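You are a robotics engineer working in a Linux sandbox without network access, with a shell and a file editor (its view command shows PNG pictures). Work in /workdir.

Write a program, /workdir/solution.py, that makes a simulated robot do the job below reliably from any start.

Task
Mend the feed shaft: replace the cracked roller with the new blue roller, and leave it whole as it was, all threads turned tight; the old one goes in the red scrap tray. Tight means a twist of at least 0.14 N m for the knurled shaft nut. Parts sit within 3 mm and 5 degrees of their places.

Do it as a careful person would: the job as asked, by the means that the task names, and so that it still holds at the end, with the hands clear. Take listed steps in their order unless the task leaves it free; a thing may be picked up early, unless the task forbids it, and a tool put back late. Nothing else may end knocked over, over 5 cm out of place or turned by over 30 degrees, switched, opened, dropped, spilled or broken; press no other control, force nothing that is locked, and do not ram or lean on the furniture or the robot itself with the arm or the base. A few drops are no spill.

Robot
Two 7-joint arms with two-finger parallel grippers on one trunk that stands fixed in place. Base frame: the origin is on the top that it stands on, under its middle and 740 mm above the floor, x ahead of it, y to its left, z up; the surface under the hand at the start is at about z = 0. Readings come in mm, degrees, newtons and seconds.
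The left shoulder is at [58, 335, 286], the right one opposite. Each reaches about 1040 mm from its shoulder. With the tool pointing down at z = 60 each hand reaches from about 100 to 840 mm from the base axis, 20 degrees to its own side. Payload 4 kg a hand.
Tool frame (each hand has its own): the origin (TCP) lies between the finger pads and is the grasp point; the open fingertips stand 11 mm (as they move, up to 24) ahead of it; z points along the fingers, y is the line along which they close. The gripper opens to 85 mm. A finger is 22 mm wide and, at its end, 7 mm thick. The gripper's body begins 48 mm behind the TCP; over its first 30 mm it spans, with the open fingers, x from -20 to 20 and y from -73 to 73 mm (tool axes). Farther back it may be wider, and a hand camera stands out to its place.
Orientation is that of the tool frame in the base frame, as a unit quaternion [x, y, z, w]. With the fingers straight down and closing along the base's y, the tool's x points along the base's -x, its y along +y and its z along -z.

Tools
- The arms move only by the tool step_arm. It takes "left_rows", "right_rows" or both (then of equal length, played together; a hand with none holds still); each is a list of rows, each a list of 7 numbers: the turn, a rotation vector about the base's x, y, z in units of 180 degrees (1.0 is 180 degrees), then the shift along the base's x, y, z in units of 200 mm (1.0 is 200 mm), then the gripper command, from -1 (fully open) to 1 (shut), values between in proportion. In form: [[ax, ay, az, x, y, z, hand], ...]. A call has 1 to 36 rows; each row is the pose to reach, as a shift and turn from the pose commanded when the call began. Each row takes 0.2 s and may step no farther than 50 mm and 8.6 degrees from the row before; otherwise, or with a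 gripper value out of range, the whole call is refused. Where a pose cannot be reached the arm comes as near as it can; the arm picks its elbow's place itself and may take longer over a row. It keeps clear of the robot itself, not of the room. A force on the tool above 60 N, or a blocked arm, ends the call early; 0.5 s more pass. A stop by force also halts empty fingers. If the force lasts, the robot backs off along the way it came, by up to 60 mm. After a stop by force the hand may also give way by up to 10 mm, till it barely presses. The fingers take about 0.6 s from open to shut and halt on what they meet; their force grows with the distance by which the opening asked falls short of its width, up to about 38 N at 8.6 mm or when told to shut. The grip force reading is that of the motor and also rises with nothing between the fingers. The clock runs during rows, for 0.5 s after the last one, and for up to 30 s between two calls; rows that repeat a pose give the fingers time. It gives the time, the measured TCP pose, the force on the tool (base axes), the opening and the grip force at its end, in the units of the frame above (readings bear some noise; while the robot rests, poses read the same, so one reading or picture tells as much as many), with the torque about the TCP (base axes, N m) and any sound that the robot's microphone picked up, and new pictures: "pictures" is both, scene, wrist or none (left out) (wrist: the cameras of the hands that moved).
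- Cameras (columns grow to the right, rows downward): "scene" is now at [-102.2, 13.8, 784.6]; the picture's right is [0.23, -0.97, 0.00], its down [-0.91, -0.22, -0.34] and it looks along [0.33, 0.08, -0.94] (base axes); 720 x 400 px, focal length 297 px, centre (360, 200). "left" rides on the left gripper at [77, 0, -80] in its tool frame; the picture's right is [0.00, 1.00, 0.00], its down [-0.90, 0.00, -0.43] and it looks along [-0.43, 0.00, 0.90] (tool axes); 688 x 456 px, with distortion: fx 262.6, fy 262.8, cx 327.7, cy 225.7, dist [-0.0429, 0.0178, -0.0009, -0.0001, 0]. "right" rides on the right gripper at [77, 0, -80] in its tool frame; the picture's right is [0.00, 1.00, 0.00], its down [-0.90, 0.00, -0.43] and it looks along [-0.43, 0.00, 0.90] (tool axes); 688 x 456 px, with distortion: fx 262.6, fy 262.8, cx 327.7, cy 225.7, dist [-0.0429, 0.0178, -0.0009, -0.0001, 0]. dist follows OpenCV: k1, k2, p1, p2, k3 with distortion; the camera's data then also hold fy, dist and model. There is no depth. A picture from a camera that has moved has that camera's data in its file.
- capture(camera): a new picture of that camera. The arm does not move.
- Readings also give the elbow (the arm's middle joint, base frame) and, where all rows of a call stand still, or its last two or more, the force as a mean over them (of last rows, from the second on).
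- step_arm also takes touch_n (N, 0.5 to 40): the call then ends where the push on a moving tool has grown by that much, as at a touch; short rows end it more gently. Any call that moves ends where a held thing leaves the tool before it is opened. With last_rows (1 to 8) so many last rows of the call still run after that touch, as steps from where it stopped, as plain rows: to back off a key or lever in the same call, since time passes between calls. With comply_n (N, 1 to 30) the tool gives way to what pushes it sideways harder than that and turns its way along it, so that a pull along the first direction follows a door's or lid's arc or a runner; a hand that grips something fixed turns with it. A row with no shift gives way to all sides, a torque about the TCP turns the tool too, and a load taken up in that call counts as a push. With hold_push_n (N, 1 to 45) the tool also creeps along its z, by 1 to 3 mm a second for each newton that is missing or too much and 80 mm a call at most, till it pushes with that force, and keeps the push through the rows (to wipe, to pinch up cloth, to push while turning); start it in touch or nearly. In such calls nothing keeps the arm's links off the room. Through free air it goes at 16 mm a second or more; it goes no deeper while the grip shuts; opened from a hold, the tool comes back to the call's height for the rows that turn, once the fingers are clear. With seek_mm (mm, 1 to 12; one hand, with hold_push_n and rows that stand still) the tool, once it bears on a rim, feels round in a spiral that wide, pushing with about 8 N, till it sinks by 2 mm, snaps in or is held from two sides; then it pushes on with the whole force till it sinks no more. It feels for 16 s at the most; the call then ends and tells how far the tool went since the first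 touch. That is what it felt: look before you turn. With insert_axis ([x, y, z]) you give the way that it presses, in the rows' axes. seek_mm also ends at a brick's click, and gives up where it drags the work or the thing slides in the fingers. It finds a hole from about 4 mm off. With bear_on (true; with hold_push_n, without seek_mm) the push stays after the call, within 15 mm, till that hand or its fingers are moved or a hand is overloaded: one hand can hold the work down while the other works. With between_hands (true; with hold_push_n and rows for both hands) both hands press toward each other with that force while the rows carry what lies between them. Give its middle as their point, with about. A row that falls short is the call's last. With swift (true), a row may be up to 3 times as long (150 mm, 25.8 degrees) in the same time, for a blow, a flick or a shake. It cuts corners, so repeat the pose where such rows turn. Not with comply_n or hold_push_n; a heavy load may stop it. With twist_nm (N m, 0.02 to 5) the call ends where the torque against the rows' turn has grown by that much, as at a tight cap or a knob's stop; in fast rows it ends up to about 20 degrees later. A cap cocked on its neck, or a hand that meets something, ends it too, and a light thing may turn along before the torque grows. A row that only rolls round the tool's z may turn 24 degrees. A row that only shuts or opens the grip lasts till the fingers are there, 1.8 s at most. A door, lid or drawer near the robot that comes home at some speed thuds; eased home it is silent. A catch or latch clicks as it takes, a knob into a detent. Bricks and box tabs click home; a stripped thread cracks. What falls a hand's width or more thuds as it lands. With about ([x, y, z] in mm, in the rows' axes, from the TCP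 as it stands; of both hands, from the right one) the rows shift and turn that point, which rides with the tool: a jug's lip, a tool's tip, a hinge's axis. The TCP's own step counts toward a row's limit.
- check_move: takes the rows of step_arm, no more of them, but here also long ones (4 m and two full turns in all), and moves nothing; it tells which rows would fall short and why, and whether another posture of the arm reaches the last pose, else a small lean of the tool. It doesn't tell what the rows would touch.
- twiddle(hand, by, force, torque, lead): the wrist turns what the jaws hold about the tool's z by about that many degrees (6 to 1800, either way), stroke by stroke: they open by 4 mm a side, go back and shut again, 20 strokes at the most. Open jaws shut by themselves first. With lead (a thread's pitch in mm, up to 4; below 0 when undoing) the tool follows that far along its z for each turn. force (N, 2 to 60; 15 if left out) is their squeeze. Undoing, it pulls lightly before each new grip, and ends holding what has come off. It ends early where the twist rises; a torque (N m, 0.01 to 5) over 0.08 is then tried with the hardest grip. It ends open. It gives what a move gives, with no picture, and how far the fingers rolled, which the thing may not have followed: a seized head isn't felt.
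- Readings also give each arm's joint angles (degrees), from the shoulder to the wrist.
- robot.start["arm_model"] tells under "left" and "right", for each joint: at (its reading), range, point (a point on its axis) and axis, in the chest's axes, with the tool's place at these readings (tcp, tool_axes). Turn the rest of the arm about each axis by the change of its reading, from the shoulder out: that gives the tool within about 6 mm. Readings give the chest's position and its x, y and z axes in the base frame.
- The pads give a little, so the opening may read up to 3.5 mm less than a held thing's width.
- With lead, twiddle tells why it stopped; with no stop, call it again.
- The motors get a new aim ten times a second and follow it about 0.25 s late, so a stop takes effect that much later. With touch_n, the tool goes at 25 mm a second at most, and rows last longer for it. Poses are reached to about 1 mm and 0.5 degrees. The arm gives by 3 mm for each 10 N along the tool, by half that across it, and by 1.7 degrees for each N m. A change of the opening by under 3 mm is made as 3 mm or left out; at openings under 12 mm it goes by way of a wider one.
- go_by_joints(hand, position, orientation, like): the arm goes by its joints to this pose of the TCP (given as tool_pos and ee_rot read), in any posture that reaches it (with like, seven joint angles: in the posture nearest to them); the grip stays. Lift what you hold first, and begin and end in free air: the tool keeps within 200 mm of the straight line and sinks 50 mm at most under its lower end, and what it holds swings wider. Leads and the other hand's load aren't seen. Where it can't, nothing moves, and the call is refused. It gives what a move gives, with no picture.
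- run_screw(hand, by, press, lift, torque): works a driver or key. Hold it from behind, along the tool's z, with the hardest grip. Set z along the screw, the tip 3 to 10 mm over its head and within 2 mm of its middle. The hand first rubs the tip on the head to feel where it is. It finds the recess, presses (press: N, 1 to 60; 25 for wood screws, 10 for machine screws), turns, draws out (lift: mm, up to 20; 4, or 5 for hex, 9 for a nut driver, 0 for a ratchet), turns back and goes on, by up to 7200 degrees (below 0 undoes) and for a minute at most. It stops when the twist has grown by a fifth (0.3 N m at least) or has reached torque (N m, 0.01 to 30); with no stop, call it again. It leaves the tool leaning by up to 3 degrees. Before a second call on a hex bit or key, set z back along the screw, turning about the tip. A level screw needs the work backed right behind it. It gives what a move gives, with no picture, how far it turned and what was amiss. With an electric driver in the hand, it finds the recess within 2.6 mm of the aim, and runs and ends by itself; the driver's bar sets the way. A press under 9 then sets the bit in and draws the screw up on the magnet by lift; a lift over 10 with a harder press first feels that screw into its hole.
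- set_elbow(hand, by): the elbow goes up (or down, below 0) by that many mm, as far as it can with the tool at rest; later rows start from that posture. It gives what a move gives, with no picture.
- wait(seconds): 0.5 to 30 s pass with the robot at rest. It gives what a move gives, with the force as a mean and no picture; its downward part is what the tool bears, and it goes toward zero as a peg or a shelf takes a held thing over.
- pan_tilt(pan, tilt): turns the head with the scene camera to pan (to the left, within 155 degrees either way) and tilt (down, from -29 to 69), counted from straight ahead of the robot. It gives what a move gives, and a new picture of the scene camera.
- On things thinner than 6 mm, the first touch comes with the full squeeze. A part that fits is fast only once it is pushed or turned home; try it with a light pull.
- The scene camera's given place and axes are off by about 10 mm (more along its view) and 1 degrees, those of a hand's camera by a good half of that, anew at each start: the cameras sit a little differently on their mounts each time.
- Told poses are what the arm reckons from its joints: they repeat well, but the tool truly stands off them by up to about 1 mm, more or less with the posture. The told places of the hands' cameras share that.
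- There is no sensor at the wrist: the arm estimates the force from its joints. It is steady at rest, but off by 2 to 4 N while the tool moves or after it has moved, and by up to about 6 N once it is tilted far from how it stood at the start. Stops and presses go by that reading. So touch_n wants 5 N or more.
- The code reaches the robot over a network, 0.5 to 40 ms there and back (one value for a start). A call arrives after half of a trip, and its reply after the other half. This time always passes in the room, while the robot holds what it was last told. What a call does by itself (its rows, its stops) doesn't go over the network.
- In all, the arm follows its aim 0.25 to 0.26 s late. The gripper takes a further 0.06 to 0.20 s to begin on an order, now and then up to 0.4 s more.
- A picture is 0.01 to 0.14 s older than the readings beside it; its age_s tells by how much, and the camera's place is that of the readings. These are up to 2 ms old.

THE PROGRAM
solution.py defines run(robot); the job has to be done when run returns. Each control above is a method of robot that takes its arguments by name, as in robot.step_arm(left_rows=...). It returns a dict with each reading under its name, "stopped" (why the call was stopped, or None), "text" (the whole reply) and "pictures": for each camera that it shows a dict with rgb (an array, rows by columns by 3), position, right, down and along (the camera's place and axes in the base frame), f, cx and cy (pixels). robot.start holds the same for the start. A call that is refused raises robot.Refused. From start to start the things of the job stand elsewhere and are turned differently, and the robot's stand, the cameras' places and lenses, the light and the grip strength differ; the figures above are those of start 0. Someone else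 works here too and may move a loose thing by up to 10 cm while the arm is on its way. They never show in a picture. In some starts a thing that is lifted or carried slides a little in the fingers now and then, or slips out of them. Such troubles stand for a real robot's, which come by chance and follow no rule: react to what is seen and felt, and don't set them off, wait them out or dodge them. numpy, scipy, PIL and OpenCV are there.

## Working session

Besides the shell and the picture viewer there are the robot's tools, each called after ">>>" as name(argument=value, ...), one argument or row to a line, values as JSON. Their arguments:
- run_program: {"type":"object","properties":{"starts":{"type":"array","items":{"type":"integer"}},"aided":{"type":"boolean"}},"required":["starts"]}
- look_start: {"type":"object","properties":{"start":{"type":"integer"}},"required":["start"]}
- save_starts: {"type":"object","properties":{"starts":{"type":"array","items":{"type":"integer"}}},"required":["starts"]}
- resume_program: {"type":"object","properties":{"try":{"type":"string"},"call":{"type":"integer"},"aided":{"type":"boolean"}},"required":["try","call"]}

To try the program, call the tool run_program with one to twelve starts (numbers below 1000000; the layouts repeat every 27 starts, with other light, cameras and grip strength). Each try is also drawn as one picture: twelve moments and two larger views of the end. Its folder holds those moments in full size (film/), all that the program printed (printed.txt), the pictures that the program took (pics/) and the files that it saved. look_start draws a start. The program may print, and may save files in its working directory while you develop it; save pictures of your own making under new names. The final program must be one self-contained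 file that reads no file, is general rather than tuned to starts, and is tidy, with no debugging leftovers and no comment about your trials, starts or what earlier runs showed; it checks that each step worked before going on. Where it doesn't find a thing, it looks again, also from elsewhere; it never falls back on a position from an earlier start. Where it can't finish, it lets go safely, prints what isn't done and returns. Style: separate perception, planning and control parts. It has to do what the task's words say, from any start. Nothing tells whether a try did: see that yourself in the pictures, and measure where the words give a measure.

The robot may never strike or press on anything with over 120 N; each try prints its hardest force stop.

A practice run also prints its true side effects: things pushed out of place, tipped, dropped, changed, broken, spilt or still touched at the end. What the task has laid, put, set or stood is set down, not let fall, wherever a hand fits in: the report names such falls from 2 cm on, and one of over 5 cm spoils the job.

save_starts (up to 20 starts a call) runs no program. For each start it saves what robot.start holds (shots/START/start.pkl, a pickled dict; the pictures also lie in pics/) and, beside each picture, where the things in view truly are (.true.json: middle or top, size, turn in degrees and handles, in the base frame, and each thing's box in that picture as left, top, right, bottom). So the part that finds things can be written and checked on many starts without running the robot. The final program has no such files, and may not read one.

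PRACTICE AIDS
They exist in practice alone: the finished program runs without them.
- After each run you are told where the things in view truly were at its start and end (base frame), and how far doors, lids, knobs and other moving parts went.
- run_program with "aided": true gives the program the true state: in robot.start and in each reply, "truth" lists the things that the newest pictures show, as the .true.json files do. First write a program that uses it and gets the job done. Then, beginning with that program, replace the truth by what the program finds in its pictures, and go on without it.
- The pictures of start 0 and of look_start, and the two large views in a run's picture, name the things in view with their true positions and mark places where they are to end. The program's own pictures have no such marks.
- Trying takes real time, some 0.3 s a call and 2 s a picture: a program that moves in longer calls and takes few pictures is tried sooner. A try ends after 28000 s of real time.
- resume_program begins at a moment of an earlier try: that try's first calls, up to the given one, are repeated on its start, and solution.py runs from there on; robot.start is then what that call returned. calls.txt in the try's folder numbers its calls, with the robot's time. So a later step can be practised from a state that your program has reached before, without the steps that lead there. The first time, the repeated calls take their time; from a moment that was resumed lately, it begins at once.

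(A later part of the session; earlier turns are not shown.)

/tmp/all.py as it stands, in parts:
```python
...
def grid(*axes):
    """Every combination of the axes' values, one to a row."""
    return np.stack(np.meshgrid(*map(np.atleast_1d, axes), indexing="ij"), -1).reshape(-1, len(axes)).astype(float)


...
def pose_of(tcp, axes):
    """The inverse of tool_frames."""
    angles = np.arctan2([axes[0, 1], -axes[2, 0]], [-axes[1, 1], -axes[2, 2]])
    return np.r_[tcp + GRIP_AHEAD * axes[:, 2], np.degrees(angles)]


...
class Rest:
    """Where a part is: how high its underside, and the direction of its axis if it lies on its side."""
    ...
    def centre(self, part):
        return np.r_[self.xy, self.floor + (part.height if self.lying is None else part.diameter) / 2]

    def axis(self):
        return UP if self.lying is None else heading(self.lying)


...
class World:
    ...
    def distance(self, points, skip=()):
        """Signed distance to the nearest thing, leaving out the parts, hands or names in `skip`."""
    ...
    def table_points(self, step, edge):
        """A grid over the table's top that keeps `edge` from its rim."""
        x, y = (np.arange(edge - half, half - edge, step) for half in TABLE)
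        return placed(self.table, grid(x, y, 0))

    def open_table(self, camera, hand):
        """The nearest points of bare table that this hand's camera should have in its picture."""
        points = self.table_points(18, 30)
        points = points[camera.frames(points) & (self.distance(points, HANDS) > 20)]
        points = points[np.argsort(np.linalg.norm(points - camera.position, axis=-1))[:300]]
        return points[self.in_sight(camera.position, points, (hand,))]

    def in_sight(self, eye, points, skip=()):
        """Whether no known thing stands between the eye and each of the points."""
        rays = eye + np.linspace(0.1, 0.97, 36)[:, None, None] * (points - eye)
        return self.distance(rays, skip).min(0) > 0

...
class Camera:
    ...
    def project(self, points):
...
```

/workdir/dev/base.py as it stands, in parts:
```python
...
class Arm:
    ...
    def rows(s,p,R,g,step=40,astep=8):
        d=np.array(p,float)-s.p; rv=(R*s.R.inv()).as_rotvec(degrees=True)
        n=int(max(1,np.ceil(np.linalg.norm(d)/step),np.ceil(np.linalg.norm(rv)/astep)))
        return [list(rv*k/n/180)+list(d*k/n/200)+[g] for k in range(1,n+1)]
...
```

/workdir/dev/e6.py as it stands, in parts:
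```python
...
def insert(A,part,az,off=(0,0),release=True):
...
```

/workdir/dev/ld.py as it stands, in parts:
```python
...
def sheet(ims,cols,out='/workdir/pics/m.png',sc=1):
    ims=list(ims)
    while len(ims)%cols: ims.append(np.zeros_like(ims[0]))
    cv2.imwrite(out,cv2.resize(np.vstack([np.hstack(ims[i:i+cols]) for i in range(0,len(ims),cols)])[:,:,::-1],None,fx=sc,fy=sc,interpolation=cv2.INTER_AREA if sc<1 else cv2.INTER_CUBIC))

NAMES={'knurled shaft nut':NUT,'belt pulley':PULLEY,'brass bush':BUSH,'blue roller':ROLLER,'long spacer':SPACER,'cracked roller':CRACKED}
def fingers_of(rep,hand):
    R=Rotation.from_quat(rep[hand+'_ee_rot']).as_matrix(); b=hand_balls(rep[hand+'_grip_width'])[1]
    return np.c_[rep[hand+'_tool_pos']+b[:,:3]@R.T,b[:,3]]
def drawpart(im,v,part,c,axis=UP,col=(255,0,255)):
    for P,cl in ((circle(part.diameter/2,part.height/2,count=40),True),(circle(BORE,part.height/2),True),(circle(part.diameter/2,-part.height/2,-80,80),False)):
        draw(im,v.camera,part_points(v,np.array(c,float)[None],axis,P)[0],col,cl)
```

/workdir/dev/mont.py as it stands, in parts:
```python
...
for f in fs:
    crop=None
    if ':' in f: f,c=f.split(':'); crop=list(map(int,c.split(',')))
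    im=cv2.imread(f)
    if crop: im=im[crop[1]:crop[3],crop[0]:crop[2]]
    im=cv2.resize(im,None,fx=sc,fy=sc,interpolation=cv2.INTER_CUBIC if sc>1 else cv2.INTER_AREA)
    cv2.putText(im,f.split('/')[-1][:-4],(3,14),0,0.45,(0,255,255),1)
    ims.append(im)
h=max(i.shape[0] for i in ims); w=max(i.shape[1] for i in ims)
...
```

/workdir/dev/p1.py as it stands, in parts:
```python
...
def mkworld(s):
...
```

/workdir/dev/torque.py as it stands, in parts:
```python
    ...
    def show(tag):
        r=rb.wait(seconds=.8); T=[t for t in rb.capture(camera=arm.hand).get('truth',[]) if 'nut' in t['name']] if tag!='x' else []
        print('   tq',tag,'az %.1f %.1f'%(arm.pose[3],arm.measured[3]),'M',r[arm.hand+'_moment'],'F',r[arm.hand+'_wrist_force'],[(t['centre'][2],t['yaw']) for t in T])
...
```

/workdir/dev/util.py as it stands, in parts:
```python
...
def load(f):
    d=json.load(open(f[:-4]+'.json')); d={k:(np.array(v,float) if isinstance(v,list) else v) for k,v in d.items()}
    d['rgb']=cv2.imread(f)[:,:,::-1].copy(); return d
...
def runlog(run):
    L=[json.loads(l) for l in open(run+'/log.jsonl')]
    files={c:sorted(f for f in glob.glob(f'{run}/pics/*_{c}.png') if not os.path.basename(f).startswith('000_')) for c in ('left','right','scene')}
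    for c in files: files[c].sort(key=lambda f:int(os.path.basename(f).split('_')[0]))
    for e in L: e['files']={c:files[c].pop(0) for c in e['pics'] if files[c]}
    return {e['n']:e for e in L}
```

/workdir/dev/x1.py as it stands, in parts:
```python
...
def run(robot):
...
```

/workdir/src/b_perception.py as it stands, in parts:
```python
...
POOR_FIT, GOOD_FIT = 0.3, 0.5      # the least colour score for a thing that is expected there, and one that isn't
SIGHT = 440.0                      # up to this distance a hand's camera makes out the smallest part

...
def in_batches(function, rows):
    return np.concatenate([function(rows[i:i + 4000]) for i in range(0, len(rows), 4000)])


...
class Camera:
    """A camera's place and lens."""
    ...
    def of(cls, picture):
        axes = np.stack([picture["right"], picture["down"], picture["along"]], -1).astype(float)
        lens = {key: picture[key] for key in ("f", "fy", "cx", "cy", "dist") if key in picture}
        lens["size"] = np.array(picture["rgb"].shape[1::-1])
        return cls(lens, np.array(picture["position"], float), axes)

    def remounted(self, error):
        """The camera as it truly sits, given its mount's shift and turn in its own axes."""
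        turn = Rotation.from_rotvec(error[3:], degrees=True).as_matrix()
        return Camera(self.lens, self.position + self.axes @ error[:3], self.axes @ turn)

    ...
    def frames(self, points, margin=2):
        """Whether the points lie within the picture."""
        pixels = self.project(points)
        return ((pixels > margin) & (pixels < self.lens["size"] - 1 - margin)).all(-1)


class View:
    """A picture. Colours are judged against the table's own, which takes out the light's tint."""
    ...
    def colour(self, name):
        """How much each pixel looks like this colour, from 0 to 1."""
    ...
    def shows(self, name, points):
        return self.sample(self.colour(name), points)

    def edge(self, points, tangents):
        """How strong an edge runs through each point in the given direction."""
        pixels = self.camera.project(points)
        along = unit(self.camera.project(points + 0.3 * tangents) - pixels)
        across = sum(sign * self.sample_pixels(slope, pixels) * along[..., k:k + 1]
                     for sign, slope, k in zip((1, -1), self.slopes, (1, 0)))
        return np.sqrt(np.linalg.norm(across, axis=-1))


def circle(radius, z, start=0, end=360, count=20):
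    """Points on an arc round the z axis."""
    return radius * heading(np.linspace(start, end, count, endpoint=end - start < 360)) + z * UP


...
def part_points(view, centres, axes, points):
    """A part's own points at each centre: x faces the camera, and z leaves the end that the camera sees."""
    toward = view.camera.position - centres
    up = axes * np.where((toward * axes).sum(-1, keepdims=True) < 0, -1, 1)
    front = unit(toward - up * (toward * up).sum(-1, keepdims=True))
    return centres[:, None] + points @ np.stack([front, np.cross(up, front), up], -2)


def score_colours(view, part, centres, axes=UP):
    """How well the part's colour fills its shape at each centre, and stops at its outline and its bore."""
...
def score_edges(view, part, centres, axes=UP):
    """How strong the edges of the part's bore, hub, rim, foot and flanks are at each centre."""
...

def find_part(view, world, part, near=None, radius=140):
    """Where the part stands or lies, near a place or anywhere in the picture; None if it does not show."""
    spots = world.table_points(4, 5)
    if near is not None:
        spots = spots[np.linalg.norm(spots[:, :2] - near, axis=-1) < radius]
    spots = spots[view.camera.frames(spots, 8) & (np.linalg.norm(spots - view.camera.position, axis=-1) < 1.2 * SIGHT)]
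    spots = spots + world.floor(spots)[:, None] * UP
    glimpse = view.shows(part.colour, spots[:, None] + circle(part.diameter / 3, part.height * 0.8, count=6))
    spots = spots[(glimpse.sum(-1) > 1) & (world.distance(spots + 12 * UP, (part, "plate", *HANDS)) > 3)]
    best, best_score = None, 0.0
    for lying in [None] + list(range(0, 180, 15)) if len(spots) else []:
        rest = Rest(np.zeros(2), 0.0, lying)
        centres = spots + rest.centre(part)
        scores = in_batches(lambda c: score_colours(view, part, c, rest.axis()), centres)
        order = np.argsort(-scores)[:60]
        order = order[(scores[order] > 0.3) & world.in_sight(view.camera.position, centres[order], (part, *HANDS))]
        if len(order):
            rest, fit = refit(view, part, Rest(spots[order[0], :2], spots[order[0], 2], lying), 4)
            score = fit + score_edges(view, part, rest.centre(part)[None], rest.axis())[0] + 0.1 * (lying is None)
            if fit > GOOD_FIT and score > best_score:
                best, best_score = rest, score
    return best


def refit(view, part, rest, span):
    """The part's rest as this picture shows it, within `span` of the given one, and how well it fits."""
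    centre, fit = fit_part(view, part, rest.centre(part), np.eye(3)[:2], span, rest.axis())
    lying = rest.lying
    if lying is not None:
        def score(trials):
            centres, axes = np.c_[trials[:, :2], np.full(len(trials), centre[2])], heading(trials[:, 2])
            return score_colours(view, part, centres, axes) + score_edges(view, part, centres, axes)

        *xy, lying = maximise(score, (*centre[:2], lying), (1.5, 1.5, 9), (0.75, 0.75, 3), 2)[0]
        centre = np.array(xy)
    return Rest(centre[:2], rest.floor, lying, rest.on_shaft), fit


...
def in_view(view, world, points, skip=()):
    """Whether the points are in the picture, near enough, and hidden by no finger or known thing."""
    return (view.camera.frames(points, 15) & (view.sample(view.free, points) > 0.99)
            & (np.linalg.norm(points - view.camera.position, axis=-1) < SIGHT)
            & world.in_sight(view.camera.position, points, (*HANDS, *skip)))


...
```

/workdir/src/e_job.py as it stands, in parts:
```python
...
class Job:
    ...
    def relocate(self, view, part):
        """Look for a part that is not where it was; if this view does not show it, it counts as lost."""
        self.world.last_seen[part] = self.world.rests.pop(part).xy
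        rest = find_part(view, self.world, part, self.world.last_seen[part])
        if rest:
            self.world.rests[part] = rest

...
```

>>> resume_program(
  try="009_start81",
  call=124,
  aided=true,
)

```text
start 81: the program ran to its end; ended at 420 s after 170 calls; force stops 0; side effects: vr feed upper is still touched; picture: runs/011_start81/film.png
truly, at the start (base frame, mm): drive gear middle [151.0, 127.0, 41.0], turned -86.0 degrees; blue roller middle [81.0, 168.0, 12.0], turned -177.0 degrees; long spacer middle [151.0, 127.0, 103.0], turned -86.0 degrees; blue roller middle [151.0, 127.0, 132.0], turned -86.0 degrees; belt pulley middle [151.0, 127.0, 164.0], turned -86.0 degrees; knurled shaft nut middle [151.0, 127.0, 177.0], turned -86.0 degrees; cracked roller middle [151.0, 127.0, 74.0], turned -86.0 degrees; feed scrap top [212.0, -159.0, 4.0], turned -86.0 degrees; leaflet middle [454.0, 252.0, 133.0], turned -86.0 degrees; red scrap tray middle [212.0, -159.0, 15.0], turned -86.0 degrees
truly, at the end (base frame, mm): drive gear middle [151.0, 127.0, 41.0], turned -86.0 degrees; blue roller middle [81.0, 168.0, 12.0], turned -177.0 degrees; long spacer middle [151.0, 127.0, 103.0], turned -86.0 degrees; blue roller middle [152.0, 127.0, 169.0], turned -85.0 degrees; brass bush middle [216.0, 268.0, 7.0], turned -66.0 degrees; belt pulley middle [244.0, 59.0, 6.0], turned -76.0 degrees; cracked roller middle [151.0, 127.0, 74.0], turned -86.0 degrees; feed scrap top [212.0, -159.0, 4.0], turned -86.0 degrees; leaflet middle [454.0, 252.0, 133.0], turned -86.0 degrees; red scrap tray middle [212.0, -159.0, 15.0], turned -86.0 degrees
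.8  2.2  3.1] True dt 4 w 28.8
rock (1.1, 1.1) [  0.3   0.5 169.2] -> [  0.3   0.1 159.4] [ 0.7 -0.4  4.1] True dt 4 w 28.8
rock (0, 1.5) [  0.    0.4 169.1] -> [  0.    0.5 157.7] [ 1.5 -2.6  3.8] True dt 4 w 28.8
rock (-1.1, 1.1) [ -0.5   0.3 168.9] -> [ -0.2   0.2 159.2] [ 3.2 -2.7  2.9] True dt 4 w 28.8
rock (-1.5, 0) [ -0.5   0.2 169.1] -> [ -0.2  -0.1 159. ] [7.1 0.6 3.5] True dt 4 w 28.8
rock (-1.1, -1.1) [ -0.5  -0.2 169.2] -> [ -0.2  -0.1 158.2] [4.8 0.9 4.2] True dt 4 w 28.8
rock (0, -1.5) [ -0.3  -0.9 169.3] -> [ -0.3  -0.4 159.2] [1.9 7.3 1.5] True dt 4 w 28.8
rock (1.1, -1.1) [  0.7  -0.4 170.8] -> [  0.3  -0.4 156.7] [-1.4  2.9  4. ] True dt 4 w 28.8
mix2/8 (1.5, 0) [  0.9   0.1 168.9] -> [  0.4   0.2 153.5] [-1.  -0.6  3.7] True dt 4 w 28.8
mix2/8 (1.1, 1.1) [  0.4   0.4 169.1] -> [  0.3   0.  154.3] [-0.3  0.8  1.7] True dt 4 w 28.8
mix2/8 (0, 1.5) [  0.1   0.5 169.1] -> [  0.    0.3 160.4] [ 2.  -0.4  1.8] True dt 4 w 28.8
mix2/8 (-1.1, 1.1) [ -0.6   0.2 169.1] -> [ -0.2   0.2 159.2] [3.3 0.9 0.3] True dt 4 w 28.8
mix2/8 (-1.5, 0) [ -0.5   0.5 168.8] -> [ -0.4   0.2 156.8] [3.9 1.7 0.7] True dt 4 w 28.8
mix2/8 (-1.1, -1.1) [ -0.4  -0.6 169.2] -> [ -0.2  -0.1 159.1] [5.5 3.1 2.1] True dt 4 w 28.8
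mix2/8 (0, -1.5) [  0.1  -0.6 169. ] -> [ -0.2  -0.3 156.7] [2.7 4.6 3. ] True dt 4 w 28.8
mix2/8 (1.1, -1.1) [  0.8  -0.3 169.2] -> [  0.3  -0.3 156.9] [0.4 3.7 2.7] True dt 4 w 28.8
mix1.2/8 (1.5, 0) [  0.6   0.1 169.1] -> [  0.4  -0.2 158.7] [-1.6  1.1  2.3] True dt 4 w 28.8
mix1.2/8 (1.1, 1.1) [  0.    0.4 169.1] -> [  0.3   0.4 158.4] [ 1.3 -4.3  2.7] True dt 4 w 28.8
mix1.2/8 (0, 1.5) [ -0.1   0.7 169.1] -> [  0.    0.4 160.6] [ 0.4 -3.3  3.8] True dt 4 w 28.8
mix1.2/8 (-1.1, 1.1) [ -0.3   0.5 170.6] -> [ -0.4   0.3 160.5] [ 4.6 -2.9  3. ] True dt 4 w 28.8
mix1.2/8 (-1.5, 0) [ -0.7   0.2 169.2] -> [ -0.4   0.2 159. ] [3.6 1.1 3.9] True dt 4 w 28.8
mix1.2/8 (-1.1, -1.1) [ -0.6  -0.1 169.2] -> [ -0.2  -0.2 158. ] [5.5 1.  2.9] True dt 4 w 28.8
mix1.2/8 (0, -1.5) [  0.   -0.9 169.2] -> [  0.1  -0.3 159.8] [0.4 4.  3.5] True dt 4 w 28.8
mix1.2/8 (1.1, -1.1) [  0.5  -0.8 169.2] -> [  0.2  -0.3 156.9] [-2.3  2.7  2.3] True dt 4 w 28.8
[{'name': 'blue roller', 'centre': [81.0, 168.0, 12.0], 'size': [30.0, 30.0, 24.0], 'yaw': -177.0, 'tilt': 0, 'foot_top_z': [0.0, 24.0]}, {'name': 'blue roller', 'centre': [152.0, 127.0, 169.0], 'size': [30.0, 30.0, 24.0], 'yaw': -85.0, 'tilt': 0, 'foot_top_z': [157.0, 181.0]}] [  0.2  -0.3 156.9] [151.7 127.6 148.6]
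```

```bash
cd /workdir && cat > dev/show.py <<'EOF'
exec(open('/workdir/dev/ld.py').read())
L=util.runlog(sys.argv[1]); a,b=int(sys.argv[2]),int(sys.argv[3])
for n in range(a,b+1):
    if n not in L: continue
    e=L[n]; r=e['reply']; st='/'.join(s for s in e['stack'][-6:] if s not in('wrapped','_play','run','deliver','_rel'))
    if e['call']=='step_arm':
        h='left' if 'left_rows' in e['kw'] else 'right'; rows=np.array(e['kw'][h+'_rows']); R=Rotation.from_quat(r[h+'_ee_rot']).as_matrix()
        opt={k:v for k,v in e['kw'].items() if 'rows' not in k}
        t=[l for l in r['text'].split('\n') if not l.startswith(('left','right','t:','chest','head','truth'))]
        print(n,'%.1f'%r['t'],st,h[0],len(rows),(rows[-1,:6]*([180]*3+[200]*3)).round(1),opt or '','->',pose_of(np.array(r[h+'_tool_pos']),R).round(1),'F',r[h+'_wrist_force'],'Mz',r[h+'_moment'][2],'w',r[h+'_grip_width'],' / '.join(t)[:130])
    else: print(n,e['call'],st,[os.path.basename(f) for f in e['files'].values()])
EOF
python3 dev/show.py runs/009_start99 268 274; python3 dev/show.py runs/009_start86 292 300;  python3 dev/show.py runs/009_start86 320 325
```

```text
268 446.0 slide_on/meet_shaft/seek l 3 [0. 0. 0. 0. 0. 0.] {'hold_push_n': 8, 'seek_mm': 2, 'insert_axis': [0, 0, -1]} -> [ 173.5 -266.   181.5   58.6    1.1] F [-2.8, -8.9, 8.0] Mz -0.05 w 29.2 the left tool went since the first touch: [-0.1, 0.2, 0.0]
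269 447.3 ascend/shift/move l 4 [ 0.3  0.5  0.   0.1 -0.1 19.2] {'touch_n': 25} -> [ 173.3 -266.   190.2   59.7    0.6] F [-2.5, -12.3, -8.3] Mz -0.2 w 29.2 
270 448.4 ascend/shift/move l 3 [-0.1 -0.2  0.  -0.   0.  10.5] {'touch_n': 25} -> [ 176.  -261.   205.1   59.9   -0. ] F [-1.6, 0.4, -0.4] Mz -0.21 w 29.2 
271 449.5 ascend/shift/move l 3 [ 0.   0.   0.   0.   0.  28.3]  -> [ 176.1 -261.1  232.5   59.9    0. ] F [-1.0, -0.9, -1.0] Mz -0.03 w 29.2 
272 check_move put/begin/travel/can_follow []
273 450.6 put/begin/travel/move l 2 [-0.2 -0.4  0.1 -2.6 -4.6 -3.5]  -> [ 173.5 -265.9  229.7   59.9    0.1] F [0.6, -0.4, 0.5] Mz -0.25 w 29.2 
274 check_move put/begin/can_follow []
292 431.7 meet_shaft/lower/shift/move l 5 [  0.   0.   0.   0.   0. -11.] {'touch_n': 6} -> [140.9  54.7 189.  -40.1   0.1] F [1.1, -1.2, 2.1] Mz 0.0 w 27.6 stopped in row 5 (left hand): the force on the tool changed by as much as was asked; the commanded pose now lies on the row's line
293 432.4 put/screw_on/shift/move l 1 [ 0.  0.  0.  0.  0. -1.]  -> [140.9  54.7 189.  -40.1   0.1] F [1.0, -0.5, 5.0] Mz 0.0 w 27.6 
294 434.2 put/screw_on/roll l 5 [ 0.  0. 70.  0.  0.  0.]  -> [140.8  54.4 188.8  29.9  -0.1] F [0.5, -0.1, 0.6] Mz -0.46 w 27.9 
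295 435.5 put/screw_on/roll l 8 [  -0.    -0.  -140.     0.     0.    -0.5] {'twist_nm': 0.2} -> [140.8  54.6 188.7   6.1   0.1] F [-0.6, -0.1, 2.8] Mz 0.01 w 27.9 stopped in row 4 (left hand): the torque grew by the amount asked; the commanded pose is now the measured one
296 436.9 put/screw_on/roll l 3 [ 0.   0.1 23.9  0.   0.   0. ]  -> [140.8  54.7 188.5  29.5  -0.4] F [0.3, -0.7, 2.0] Mz 0.02 w 41.9 
297 440.2 put/screw_on/roll l 8 [  -0.3   -0.3 -140.    -0.    -0.    -0.5] {'twist_nm': 0.2} -> [ 141.2   55.   187.7 -110.9   -0.3] F [2.7, 3.0, 2.1] Mz -0.12 w 27.6 
298 444.0 put/screw_on/roll l 8 [  0.3   0.3 140.    0.    0.    0. ]  -> [140.9  54.3 188.5  29.7  -0.1] F [0.3, 1.5, -0.2] Mz -0.07 w 42.5 
299 448.1 put/screw_on/roll l 8 [  -0.3   -0.3 -140.    -0.    -0.    -0.5] {'twist_nm': 0.2} -> [ 141.3   54.7  187.8 -110.8   -0.3] F [3.5, 0.8, 1.3] Mz -0.14 w 27.3 
300 451.3 put/screw_on/roll l 8 [  0.3   0.3 140.    0.    0.    0. ]  -> [140.2  54.5 187.6  29.5  -0.1] F [1.2, -0.6, 0.3] Mz -0.05 w 42.5 
320 523.8 put/screw_on/roll l 8 [  0.3   0.3 140.    0.    0.    0. ]  -> [140.7  54.  182.6  29.7  -0.1] F [-0.3, 1.7, -0.2] Mz -0.18 w 42.8 
321 527.3 put/screw_on/roll l 8 [  -0.3   -0.3 -140.    -0.    -0.    -0.5] {'twist_nm': 0.2} -> [140.7  54.7 182.4 -41.2  -0.3] F [-0.7, 0.3, 1.2] Mz 0.0 w 27.9 stopped in row 5 (left hand): the torque grew by the amount asked; the commanded pose is now the measured one
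322 529.6 put/screw_on/roll l 5 [-0.2  0.2 71.2  0.   0.   0. ]  -> [140.3  54.7 182.1  30.3   0.1] F [-0.3, -0.1, 2.2] Mz -0.1 w 41.5 
323 530.3 put/screw_on/recentre/move l 1 [ 0.2  0.2 -0.   0.3 -0.2  0.4]  -> [141.1  54.8 183.   30.1  -0.1] F [-1.6, 0.6, 1.6] Mz -0.22 w 41.5 
324 532.1 put/screw_on/roll l 8 [  -0.    -0.  -140.     0.     0.    -0.5] {'twist_nm': 0.2} -> [141.6  54.5 182.8  -0.5  -0.2] F [2.3, 0.2, 3.2] Mz -0.08 w 27.6 stopped in row 4 (left hand): the torque grew by the amount asked; the commanded pose is now the measured one
325 wait put/screw_on/_tighten/show []
```

```bash
cd /workdir && python3 dev/show.py runs/009_start99 341 348 | cut -c1-230; python3 dev/show.py runs/009_start81 360 367 | cut -c1-230;  python3 dev/show.py runs/009_start86 54 62 | cut -c1-230; python3 - <<'EOF'
import sys; sys.path.insert(0,'/workdir/dev')
import util,numpy as np
for s in (81,86,99):
    L=util.runlog(f'/workdir/runs/009_start{s}')
    for fn in ('unscrew','screw_on'):
        out=[]
        for n,e in L.items():
            if e['call']=='step_arm' and fn in e['stack'] and '_tighten' not in e['stack'] and 'roll' in e['stack']:
                h='left' if 'left_rows' in e['kw'] else 'right'; r=e['reply']
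                if e['kw'][h+'_rows'][0][6]==1: out.append('%.2f/%.1f%s'%(r[h+'_moment'][2],r[h+'_grip_width'],'*' if r['stopped'] else ''))
        print(s,fn,len(out),' '.join(out))
EOF
```

```text
341 562.9 meet_shaft/lower/shift/move l 5 [  0.   0.   0.   0.   0. -11.] {'touch_n': 6} -> [ 173.6 -266.5  189.1   30.     0. ] F [-0.6, 0.3, 3.5] Mz -0.06 w 27.7 
342 563.6 put/screw_on/shift/move l 1 [ 0.  0. -0.  0.  0. -1.]  -> [ 173.6 -266.5  189.1   30.     0.1] F [-0.6, 0.9, 5.2] Mz -0.06 w 27.7 
343 564.9 put/screw_on/roll l 3 [ 0.  0. 40.  0.  0.  0.]  -> [ 173.2 -266.2  188.1   69.5    0.2] F [-1.4, 0.2, 4.8] Mz -0.32 w 26.9 
344 567.1 put/screw_on/roll l 5 [  0.    0.  -80.    0.    0.   -0.3] {'twist_nm': 0.2} -> [ 173.4 -266.9  188.   -10.1   -0.1] F [-1.2, -2.2, 2.5] Mz -0.12 w 26.9 
345 569.5 put/screw_on/roll l 5 [ 0.  0. 80.  0.  0.  0.]  -> [ 173.3 -266.2  186.1   70.2    0.4] F [-0.7, 0.7, 0.6] Mz -0.08 w 42.1 
346 570.2 put/screw_on/recentre/move l 1 [ 0.   0.   0.  -0.4 -0.2  2.5]  -> [ 173.4 -266.2  188.3   69.9    0.4] F [-0.3, -0.7, 0.8] Mz -0.24 w 42.1 
347 572.7 put/screw_on/roll l 5 [  0.    0.  -80.    0.    0.   -0.3] {'twist_nm': 0.2} -> [ 173.3 -266.6  188.6   26.5   -0. ] F [-2.0, -0.6, 0.8] Mz -0.19 w 27.7 stopped in row 4 (left hand): the torque grew by the amount asked;
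348 574.6 put/screw_on/roll l 4 [ 0.   0.  43.5  0.   0.   0. ]  -> [ 172.6 -266.7  188.4   69.8    0.1] F [-0.9, 0.2, -0.3] Mz -0.17 w 41.7 
360 627.7 meet_shaft/lower/shift/move r 5 [  0.   0.   0.   0.   0. -11.] {'touch_n': 6} -> [151.5 127.5 191.2  40.1   0.1] F [2.0, 0.6, 0.9] Mz 0.0 w 27.2 stopped in row 5 (right hand): the force on the tool changed by as much as
361 644.8 screw_on/meet_shaft/seek r 3 [0. 0. 0. 0. 0. 0.] {'hold_push_n': 8, 'seek_mm': 4, 'insert_axis': [0, 0, -1]} -> [151.2 127.4 186.8  39.6   0.5] F [-13.1, 3.0, 7.1] Mz 0.04 w 26.9 the right tool went since the first touch
362 645.6 put/screw_on/shift/move r 1 [-0.5 -0.4 -0.  -0.1  0.1 -1. ]  -> [151.2 127.4 186.8  39.7   0.8] F [-12.8, 2.1, 8.8] Mz -0.01 w 26.9 
363 647.2 put/screw_on/roll r 5 [ 0.5  0.4 70.   0.   0.   0. ]  -> [151.4 127.5 185.2 108.8  -1.1] F [-13.5, 3.1, 7.7] Mz -0.44 w 27.7 
364 651.0 put/screw_on/roll r 8 [  -0.9   -0.8 -140.    -0.    -0.    -0.5] {'twist_nm': 0.2} -> [152.1 127.3 183.8 -30.4   0.9] F [-11.3, 1.6, 5.0] Mz 0.1 w 27.2 
365 654.2 put/screw_on/roll r 8 [  0.9   0.8 140.4   0.    0.    0. ]  -> [159.9 127.2 181.3 109.9  -0.4] F [-3.0, 2.5, 0.3] Mz 0.03 w 42.8 
366 655.3 put/screw_on/recentre/move r 3 [-0.4  0.   0.  -8.3  0.4  6.8]  -> [154.  126.2 188.  109.5  -0. ] F [3.4, 2.3, -0.1] Mz 0.01 w 42.3 
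367 658.1 put/screw_on/roll r 8 [  -0.    -0.  -140.     0.     0.    -0.5] {'twist_nm': 0.2} -> [150.  128.4 187.1 -30.3   0.6] F [-1.7, 6.8, -0.2] Mz 0.03 w 27.2 
54 116.4 fetch/take_from_shaft/unscrew/roll l 8 [  0.    0.  140.    0.    0.    0.5]  -> [141.5  54.3 188.5  -9.9  -0.1] F [1.0, 0.3, 0.0] Mz -0.14 w 27.6 
55 117.4 fetch/take_from_shaft/unscrew/shift/move l 5 [ 0.  0. -0.  0.  0. 10.] {'touch_n': 8} -> [141.6  54.3 188.5 -10.   -0.2] F [0.5, -0.3, 0.0] Mz -0.11 w 27.6 stopped in row 3 (left hand): the force on the tool changed by as
56 120.9 fetch/take_from_shaft/unscrew/roll l 8 [  -0.   -0. -140.    0.    0.    0.]  -> [ 141.2   54.1  188.2 -150.    -0.1] F [0.1, -0.3, -0.7] Mz 0.03 w 42.5 
57 124.2 fetch/take_from_shaft/unscrew/roll l 8 [  0.    0.  140.    0.    0.    0.5]  -> [141.4  54.3 188.7  -9.8  -0.1] F [0.5, -0.3, 0.6] Mz -0.09 w 27.9 
58 125.3 fetch/take_from_shaft/unscrew/shift/move l 5 [ 0.  0.  0.  0.  0. 10.] {'touch_n': 8} -> [141.4  54.3 188.7  -9.9  -0.1] F [-0.8, -0.1, 0.7] Mz -0.09 w 27.9 stopped in row 3 (left hand): the force on the tool changed by a
59 128.7 fetch/take_from_shaft/unscrew/roll l 8 [  -0.   -0. -140.    0.    0.    0.]  -> [ 140.8   54.3  189.1 -150.    -0.4] F [0.4, 0.1, -0.3] Mz -0.09 w 41.9 
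60 132.0 fetch/take_from_shaft/unscrew/roll l 8 [  0.    0.  140.    0.    0.    0.2]  -> [141.   54.4 189.3 -10.   -0.1] F [-0.5, -1.0, 1.0] Mz -0.09 w 27.3 
61 133.5 fetch/take_from_shaft/unscrew/shift/move l 5 [ 0.  0. -0.  0.  0. 10.] {'touch_n': 8} -> [141.1  54.3 198.7 -10.2  -0.1] F [-1.3, -0.9, 0.4] Mz -0.17 w 27.3 
62 134.6 ascend/shift/move l 3 [ 0.   0.  -0.   0.   0.  30.1]  -> [141.3  54.3 229.  -10.1  -0.1] F [0.1, 1.7, 0.2] Mz 0.02 w 27.3 
81 unscrew 16 0.03/28.0 0.06/27.7 -0.01/27.2 -0.03/28.0 -0.16/27.7 -0.07/27.2 0.04/28.0 0.01/28.0 -0.03/26.9 0.04/27.7 -0.10/28.0 -0.06/27.2 0.11/27.7 -0.02/28.0 0.04/27.2 -0.14/27.7
81 screw_on 18 -0.44/27.7 0.10/27.2 0.03/27.2 -0.06/28.0 -0.01/28.0 -0.03/27.2 0.02/27.7 0.00/28.0 -0.08/27.2 0.03/27.7 0.09/28.0 0.00/27.2 -0.03/27.7* 0.03/28.0 0.06/27.2 -0.01/27.7 0.08/28.0 -0.20/26.9*
86 unscrew 16 -0.09/27.3 -0.10/27.6 -0.10/27.9 -0.06/27.3 -0.13/27.6 -0.03/27.9 -0.03/27.3 -0.12/27.6 -0.10/27.9 -0.08/27.3 0.01/27.6 -0.13/27.9 -0.08/27.3 -0.14/27.6 -0.09/27.9 -0.09/27.3
86 screw_on 16 -0.46/27.9 0.01/27.9* -0.12/27.6 -0.14/27.3 0.01/27.9 -0.08/27.6 0.08/27.3 -0.05/27.9 -0.10/27.9 -0.12/27.3 0.00/27.6 -0.07/27.9 0.06/27.3 -0.16/27.6 0.00/27.9* -0.08/27.6*
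99 unscrew 28 -0.15/26.9 -0.16/27.7 -0.14/28.1 0.00/26.9 -0.12/28.1 -0.09/28.1 -0.02/26.9 0.00/27.7 -0.10/28.1 -0.01/26.9 -0.13/28.1 -0.10/28.1 -0.02/26.9 -0.01/28.1 -0.19/28.1 -0.22/27.3 -0.16/28.1 -0.05/28.1 0.16/26.9 -0.11/28.1 -0.02/27.7 -0.06/27.3 0.07/28.1 -0.14/27.7 0.04/27.3 -0.13/28.1 -0.09/27.7 -0.04/27.3
99 screw_on 30 -0.32/26.9 -0.12/26.9 -0.19/27.7* -0.29/27.3* -0.14/27.7 -0.16/27.3 0.08/28.1 -0.13/27.7 -0.20/27.3* 0.02/27.3 -0.15/28.1 -0.08/28.1 -0.27/26.9* 0.00/27.3 -0.06/28.1 -0.12/27.7 -0.06/27.3 -0.13/28.1* -0.15/27.3* -0.06/28.1 -0.12/27.7 0.02/27.3 -0.03/28.1 0.05/27.7 -0.02/26.9* 0.13/27.3 -0.07/27.7* -0.03/28.1 -0.10/27.3 -0.22/27.7*
```

```bash
cd /workdir && python3 - <<'EOF'
import re
p='src/b_perception.py'; s=open(p).read()
a=s.index('def find_part('); b=s.index('def refit(')
s=s[:a]+'''def score_outline(view, part, centres, axes, ground):
    """Along how much of its outline the part stands out from a ground of this colour, at each centre."""
    margin = max(2.0, 2 * np.linalg.norm(view.camera.position - centres.mean(0)) / view.camera.lens["f"])

    def on_ground(out):
        radius, half = part.diameter / 2 + out, part.height / 2 + out
        points = np.vstack([circle(radius, half, 100, 260, 9), circle(radius, -half, -80, 80, 9),
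                            grid(0, [-radius, radius], np.array([-0.7, 0, 0.7]) * half)])
        return view.shows(ground, part_points(view, centres, axes, points))

    return (on_ground(margin) * (1 - on_ground(-margin))).mean(-1)


def find_part(view, world, part, near=None, radius=140):
    """Where the part stands or lies, near a place or anywhere in the picture; None if it does not show."""
    spots = world.table_points(4, 5)
    if near is not None:
        spots = spots[np.linalg.norm(spots[:, :2] - near, axis=-1) < radius]
    spots = spots[view.camera.frames(spots, 8) & (np.linalg.norm(spots - view.camera.position, axis=-1) < 1.2 * SIGHT)]
    spots = spots + world.floor(spots)[:, None] * UP
    glimpse = view.shows(part.colour, spots[:, None] + circle(part.diameter / 3, part.height * 0.8, count=6))
    spots = spots[(glimpse.sum(-1) > 1) & (world.distance(spots + 12 * UP, (part, "plate", *HANDS)) > 3)]
    spots = spots[world.in_sight(view.camera.position, spots + 10 * UP, (part, *HANDS))]
    found = []
    for floor, ground in GROUNDS.items():
        places = spots[spots[:, 2] == floor, :2]
        for lying in [None, *range(0, 180, 15)] if len(places) else []:
            rest = Rest(np.zeros(2), floor, lying)

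            def score(xy, rest=rest):
                centres = np.c_[xy, np.full(len(xy), rest.centre(part)[2])]
                return score_colours(view, part, centres, rest.axis()) + score_outline(view, part, centres, rest.axis(), ground)

            rest.xy = places[in_batches(score, places).argmax()]
            found.append((score(rest.xy[None])[0], rest))
    found.sort(key=lambda pair: (pair[1].lying is not None and pair[0] < found[0][0], -pair[0]))
    return found
'''+'\n\n'+s[b:]
s=s.replace("SIGHT = 440.0 ","GROUNDS = {0.0: \"table\", TRAY_FLOOR: \"red\", PLATE[2]: \"plate\"}     # the colour of the floor at each height\nSIGHT = 440.0 ")
open('/tmp/b_try.py','w').write(s)
EOF
cat > dev/scene.py <<'EOF'
# rebuilds world + views of an aided run from its log
exec(open('/workdir/dev/p1.py').read().split("if __name__")[0])
import re
def views_of(run):
    s=int(run.split('start')[1]); L=util.runlog(run); txt=open(run+'/printed.txt').read()
    mounts={}
    w=mkworld(s%27)[1]
    last=None; cal=[(int(m[1]),np.array(eval(m[2]))) for m in re.finditer(r'\[(\d+) \d+s\] calibrate (\[.*?\])',txt)]
    for n,m in cal: mounts[L[n]['kw']['camera']]=m
    for n,e in L.items():
        r=e['reply']
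        if 'right_tool_pos' in r: last=r
        if e['call']!='capture' or e['kw']['camera'] not in mounts or 'truth' not in r: continue
        h=e['kw']['camera']; p=util.load(e['files'][h]); cam=Camera.of(p).remounted(mounts[h]); w.rests={}; T=[]
        for side in HANDS: w.arms[side]=(np.array(last[side+'_elbow']),np.array(last[side+'_tool_pos']),Rotation.from_quat(last[side+'_ee_rot']).as_matrix())
        for t in r['truth']:
            if t['name']=='red scrap tray': w.tray=np.array([*t['centre'][:2],t['yaw']])
            if t['name'] in NAMES:
                q=NAMES[t['name']]; c=np.array(t['centre'])
                if q is ROLLER and ROLLER in w.rests: q=SPARE
                lying=None if t['tilt']<30 or t['tilt']>150 else 0.
                rest=Rest(c[:2],c[2]-(q.height if lying is None else q.diameter)/2,lying,bool(c[2]>50 and np.linalg.norm(c[:2]-w.shaft[:2])<5))
                if c[2]<35 or rest.on_shaft: w.rests[q]=rest
        v=View(p,cam,w.open_table(cam,h),fingers_of(last,h)); v.pic=p; v.rep=last; v.hand=h; v.truth=r['truth']
        yield n,e,v,w
EOF
sed -n 1,30p dev/p1.py
```

```text
# offline planner check on the true layouts
exec(open('/workdir/dev/ld.py').read())
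def mkworld(s):
    st=start(s); L=layout(s); w=World({h:Linkage(st,h) for h in HANDS})
    w.shaft,w.tray,w.leaflet=L['shaft'],L['tray'],L['leaflet']; y=L['shaft'][2]
    w.table=np.r_[placed(L['shaft'],np.array([[0,122.,0]]))[0][:2],y]
    if s==18: w.table=np.array([285,-190,-46.])
    if s==19: w.table=np.array([208,-50,-48.])
    w.rests={p:w.on_shaft(p.seat) for p in STACK}; w.rests[SPARE]=Rest(L['spare'][:2]); poses={}
    for h in HANDS:
        R=Rotation.from_quat(st[h+'_ee_rot']).as_matrix(); t=np.array(st[h+'_tool_pos']); w.arms[h]=(np.array(st[h+'_elbow']),t,R)
        poses[h]=w.linkages[h].unwound(pose_of(t,R),st[h+'_joint angles'][6])
    return st,w,poses
if __name__=='__main__':
  for s in map(int,sys.argv[1:]):
    t0=time.time(); st,w,poses=mkworld(s); P=Planner(w); hand=P.first_hand(); out=[]
    def setpose(h,p):
        poses[h]=p; t,R=tool_frames(p); w.arms[h]=(w.linkages[h].solve(p)[1],t,R)
    def go(way,op):
        h=way.hand; o=other(h); sweep=[way.poses[-1]+[0,0,0,k*way.stroke,0] for k in (-1,1) if way.stroke]
        for c in P.retreats(o,poses[o],np.vstack([between(poses[h],way.poses[0],5),way.poses,*sweep])):
            r=P.route(o,poses[o],c,85)
            if r: out.append(f'[park {o} {c.round()} legs{len(r)}]'); setpose(o,c); break
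        r=P.route(h,poses[h],way.poses[0],op); setpose(h,way.poses[0])
        return f"{h[0]}{way.azimuth:.0f}/{way.hold.tilt:.0f} r{P.room_along(way):.0f}"+(f' ±{way.stroke:.0f}' if way.stroke else '')+(' NOROUTE' if r is None else ' via' if len(r)>1 else '')
    for part,goal in STEPS:
        for k in range(3):
            way=P.pickup(part,goal,hand,{h:poses[h][3] for h in HANDS})
            if way is None: out.append(part.name+' NOPICK'); break
            hand=way.hand; a=go(way,part.opening); del w.rests[part]
```

```bash
cd /workdir && python3 - <<'EOF'
p='src/b_perception.py'; s=open(p).read()
a=s.index('def find_part('); b=s.index('def refit(')
s=s[:a]+'''def score_outline(view, part, centres, axes, ground):
    """Along how much of its outline the part stands out from a ground of this colour, at each centre."""
    def on_ground(out):
        radius, half = part.diameter / 2 + out, part.height / 2 + out
        points = np.vstack([circle(radius, half, 100, 260, 9), circle(radius, -half, -80, 80, 9),
                            grid(0, [-radius, radius], np.array([-0.7, 0, 0.7]) * half)])
        return view.shows(ground, part_points(view, centres, axes, points))

    margin = view.blur_at(centres)
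    return (on_ground(margin) * (1 - on_ground(-margin))).mean(-1)


def likely_spots(view, world, part, near):
    """Open spots in the picture, within a move's length of `near` if given, that have some of the part's colour."""
    spots = world.table_points(4, 5)
    if near is not None:
        spots = spots[np.linalg.norm(spots[:, :2] - near, axis=-1) < 140]
    spots = spots[view.camera.frames(spots, 8) & (np.linalg.norm(spots - view.camera.position, axis=-1) < 1.2 * SIGHT)]
    spots = spots + world.floor(spots)[:, None] * UP
    glimpse = view.shows(part.colour, spots[:, None] + circle(part.diameter / 3, part.height * 0.8, count=6))
    spots = spots[(glimpse.sum(-1) > 1) & (world.distance(spots + 12 * UP, (part, "plate", *HANDS)) > 3)]
    return spots[world.in_sight(view.camera.position, spots + 10 * UP, (part, *HANDS))]


def find_part(view, world, part, near=None):
    """Where the part stands or lies, near a place or anywhere in the picture; None if it does not show."""
    spots, guesses = likely_spots(view, world, part, near), []
    for floor in np.unique(spots[:, 2]):
        for lying in [None, *range(0, 180, 15)]:
            rest = Rest(np.zeros(2), floor, lying)
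            centres = spots[spots[:, 2] == floor] * [1, 1, 0] + rest.centre(part)
            scores = in_batches(lambda c: score_colours(view, part, c, rest.axis())
                                + score_outline(view, part, c, rest.axis(), GROUNDS[floor]), centres)
            guesses.append((scores.max() + 0.3 * (lying is None), replace(rest, xy=centres[scores.argmax(), :2])))
    best, best_score = None, 0.0
    for _, guess in sorted(guesses, key=lambda pair: -pair[0])[:4]:
        rest, fit = refit(view, part, guess, 4)
        centre = rest.centre(part)[None]
        outline = score_outline(view, part, centre, rest.axis(), GROUNDS[rest.floor])[0]
        score = fit + outline + score_edges(view, part, centre, rest.axis())[0]
        if fit > POOR_FIT and outline > CLEAR_OUTLINE and score > best_score:
            best, best_score = rest, score
    return best


'''+s[b:]
s=s.replace("SIGHT = 440.0 ","CLEAR_OUTLINE = 0.3\nGROUNDS = {0.0: \"table\", TRAY_FLOOR: \"red\", PLATE[2]: \"plate\"}     # the colour of the floor at each height\nSIGHT = 440.0 ")
s=s.replace('''    margin = max(2.0, 2 * np.linalg.norm(view.camera.position - centres.mean(0)) / view.camera.lens["f"])

    def sample(''','''    margin = view.blur_at(centres)

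    def sample(''')
s=s.replace('''    def edge(self, points, tangents):''','''    def blur_at(self, points):
        """How many mm an edge is blurred by, as far off as these points."""
        return max(2.0, 2 * np.linalg.norm(self.camera.position - points.mean(0)) / self.camera.lens["f"])

    def edge(self, points, tangents):''')
s=s.replace("find_part(view, self.world, part, self.world.last_seen[part])","XX")
open(p,'w').write(s)
EOF
cat > dev/t7.py <<'EOF'
exec(open('/workdir/dev/scene.py').read())
step=int(sys.argv[1]); res=[]
for run in sys.argv[2:]:
    for k,(n,e,v,w) in enumerate(views_of(run)):
        if k%step or '_tighten' in e['stack'] and k%(4*step): continue
        for q in STACK:
            r0=w.rests.get(q); loose=r0 is not None and not r0.on_shaft
            if q is ROLLER and SPARE in w.rests and not w.rests[SPARE].on_shaft and not loose: q=SPARE; r0=w.rests[q]; loose=True
            for mode in (['true','decoy'] if loose else ['decoy']):
                key=q if mode=='true' else replace(q,name='ghost')
                t0=time.time(); r=find_part(v,w,key); dt=time.time()-t0
                sc=None
                if r: c=r.centre(q)[None]; sc=[score_colours(v,q,c,r.axis())[0],score_outline(v,q,c,r.axis(),GROUNDS[r.floor])[0],score_edges(v,q,c,r.axis())[0]]
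                if mode=='true':
                    vis=in_view(v,w,r0.centre(q)+circle(q.diameter/2,0,count=6),(q,'tray')).all(); d=np.linalg.norm(r0.centre(q)-v.camera.position)
                    ok=r is not None and np.linalg.norm(r.xy-r0.xy)<6 and (r.lying is None)==(r0.lying is None)
                    if vis or ok: res.append((run[-2:],n,q.name,'ok' if ok else 'miss' if r is None else 'wrong',d,sc,dt,r))
                    elif r: res.append((run[-2:],n,q.name,'false',0,sc,dt,r))
                elif r: res.append((run[-2:],n,q.name,'false',0,sc,dt,r))
for q in STACK+(SPARE,):
    for kind in ('ok','miss','wrong','false'):
        R=[x for x in res if x[2]==q.name and x[3]==kind]
        if not R: continue
        S=np.array([x[5] for x in R if x[5]])
        print(q.name,kind,len(R),*([f'p5 {np.percentile(S,5,axis=0)} med {np.median(S,0)}'] if kind=='ok' else []),'' if kind=='ok' else ' '.join(f"{x[0]}:{x[1]}@{x[4]:.0f}"+(f"{np.round(x[5],2).tolist()}{'L' if x[7].lying is not None else ''}{'' if x[7].floor==0 else 'f%d'%x[7].floor}" if x[5] else '') for x in sorted(R,key=lambda x:-(x[5] or [0,0])[1])[:7]))
print('max time',max(x[6] for x in res))
EOF
time python3 dev/t7.py 3 runs/009_start81 runs/009_start86 runs/009_start99
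```

```text
cracked roller ok 13 p5 [0.59 0.34 1.85] med [0.82 0.73 2.17] 
cracked roller miss 2 86:185@209 86:264@204
cracked roller wrong 1 99:288@314[0.94, 0.38, 1.02]Lf4
cracked roller false 21 86:68@0[0.4, 0.64, 0.64]Lf4 81:305@0[0.78, 0.59, 0.93]Lf4 81:262@0[0.82, 0.55, 1.06]Lf4 81:358@0[0.91, 0.55, 1.09]Lf4 99:477@0[0.57, 0.43, 1.25]Lf4 81:295@0[0.64, 0.42, 1.0]L 81:295@0[0.64, 0.42, 1.0]L
long spacer ok 6 p5 [0.74 0.99 1.14] med [0.89 1.   1.4 ] 
long spacer wrong 1 81:185@244[0.79, 0.31, 0.68]L
long spacer false 35 99:200@0[0.93, 0.83, 1.14] 99:234@0[0.97, 0.66, 0.85] 81:232@0[0.64, 0.46, 1.09]L 99:477@0[0.74, 0.43, 0.89]L 99:288@0[0.86, 0.43, 0.72]L 81:92@0[0.83, 0.42, 0.81]L 81:172@0[0.78, 0.41, 0.96]
upper roller ok 16 p5 [0.52 0.48 1.68] med [0.86 0.93 2.18] 
upper roller false 12 99:121@0[0.48, 0.83, 1.88]L 99:178@0[0.52, 0.78, 1.91]L 99:216@0[0.63, 0.72, 1.11]L 99:19@0[0.43, 0.58, 1.89]L 99:10@0[0.39, 0.52, 1.78]L 99:200@0[0.53, 0.5, 0.21]L 81:172@0[0.67, 0.49, 1.98]L
brass bush ok 15 p5 [0.57 0.6  0.77] med [0.79 1.   1.28] 
brass bush false 17 86:185@0[0.78, 0.54, 0.83]L 99:216@0[0.37, 0.51, 1.26]L 86:281@0[0.54, 0.5, 0.69]L 86:185@0[0.87, 0.46, 0.2]L 86:232@0[0.73, 0.43, 0.85]L 81:117@0[0.74, 0.38, 0.66]L 99:200@0[0.74, 0.37, 0.68]L
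belt pulley ok 15 p5 [0.53 0.44 0.48] med [0.6  0.97 1.2 ] 
belt pulley false 16 81:198@0[0.45, 0.73, 0.96]L 81:295@0[0.43, 0.68, 0.97]L 86:15@0[0.67, 0.53, 1.28]L 99:477@0[0.61, 0.49, 0.99]L 86:346@0[0.66, 0.43, 0.84]L 81:435@0[0.6, 0.43, 1.2]L 81:253@0[0.68, 0.43, 0.46]L
shaft nut ok 14 p5 [0.81 0.63 1.51] med [0.9  0.72 1.9 ] 
shaft nut false 40 81:435@0[0.75, 0.56, 0.69]L 99:234@0[0.66, 0.55, 0.53]L 99:234@0[0.66, 0.55, 0.53]L 81:185@0[0.74, 0.55, 0.57]L 81:185@0[0.74, 0.55, 0.57]L 99:297@0[0.75, 0.54, 0.67]L 99:10@0[0.75, 0.54, 0.75]L
new roller ok 3 p5 [0.96 0.52 1.43] med [0.99 0.97 2.05] 
new roller false 2 99:234@0[0.64, 0.38, 2.02]L 99:234@0[0.64, 0.38, 2.02]L
max time 1.0900838375091553
real	1m31.672s
user	1m31.407s
sys	0m0.456s
```

```bash
cd /workdir && python3 - <<'EOF'
s=open('dev/t7.py').read()
s=s.replace("                if mode=='true':","""                crop=None
                if r:
                    im=v.pic['rgb'].copy(); drawpart(im,v,q,r.centre(q),r.axis()); u,vv=v.camera.project(r.centre(q)).astype(int); im=cv2.copyMakeBorder(im,50,50,50,50,0)
                    crop=cv2.resize(im[vv:vv+100,u:u+100],(160,160)) if 0<=u<688 and 0<=vv<456 else np.zeros((160,160,3),np.uint8)
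                    cv2.putText(crop,f'{run[-2:]}:{n} {q.name[-6:]}',(2,12),0,.42,(255,255,0),1); cv2.putText(crop,'%.2f %.2f %.2f'%tuple(sc),(2,155),0,.42,(255,255,0),1)
                    r.crop=crop
                if mode=='true':""")
s+='''
F=sorted([x for x in res if x[3] in('false','wrong')],key=lambda x:-x[5][1]-x[5][0]/2); seen=set(); ims=[]
for x in F:
    if (x[0],x[1],x[2]) not in seen: seen.add((x[0],x[1],x[2])); ims.append(x[7].crop)
if ims: sheet(ims[:48],8)
'''
open('dev/t7.py','w').write(s)
EOF
python3 dev/t7.py 3 runs/009_start81 runs/009_start86 runs/009_start99 >/dev/null
```

```text
(no output)
```

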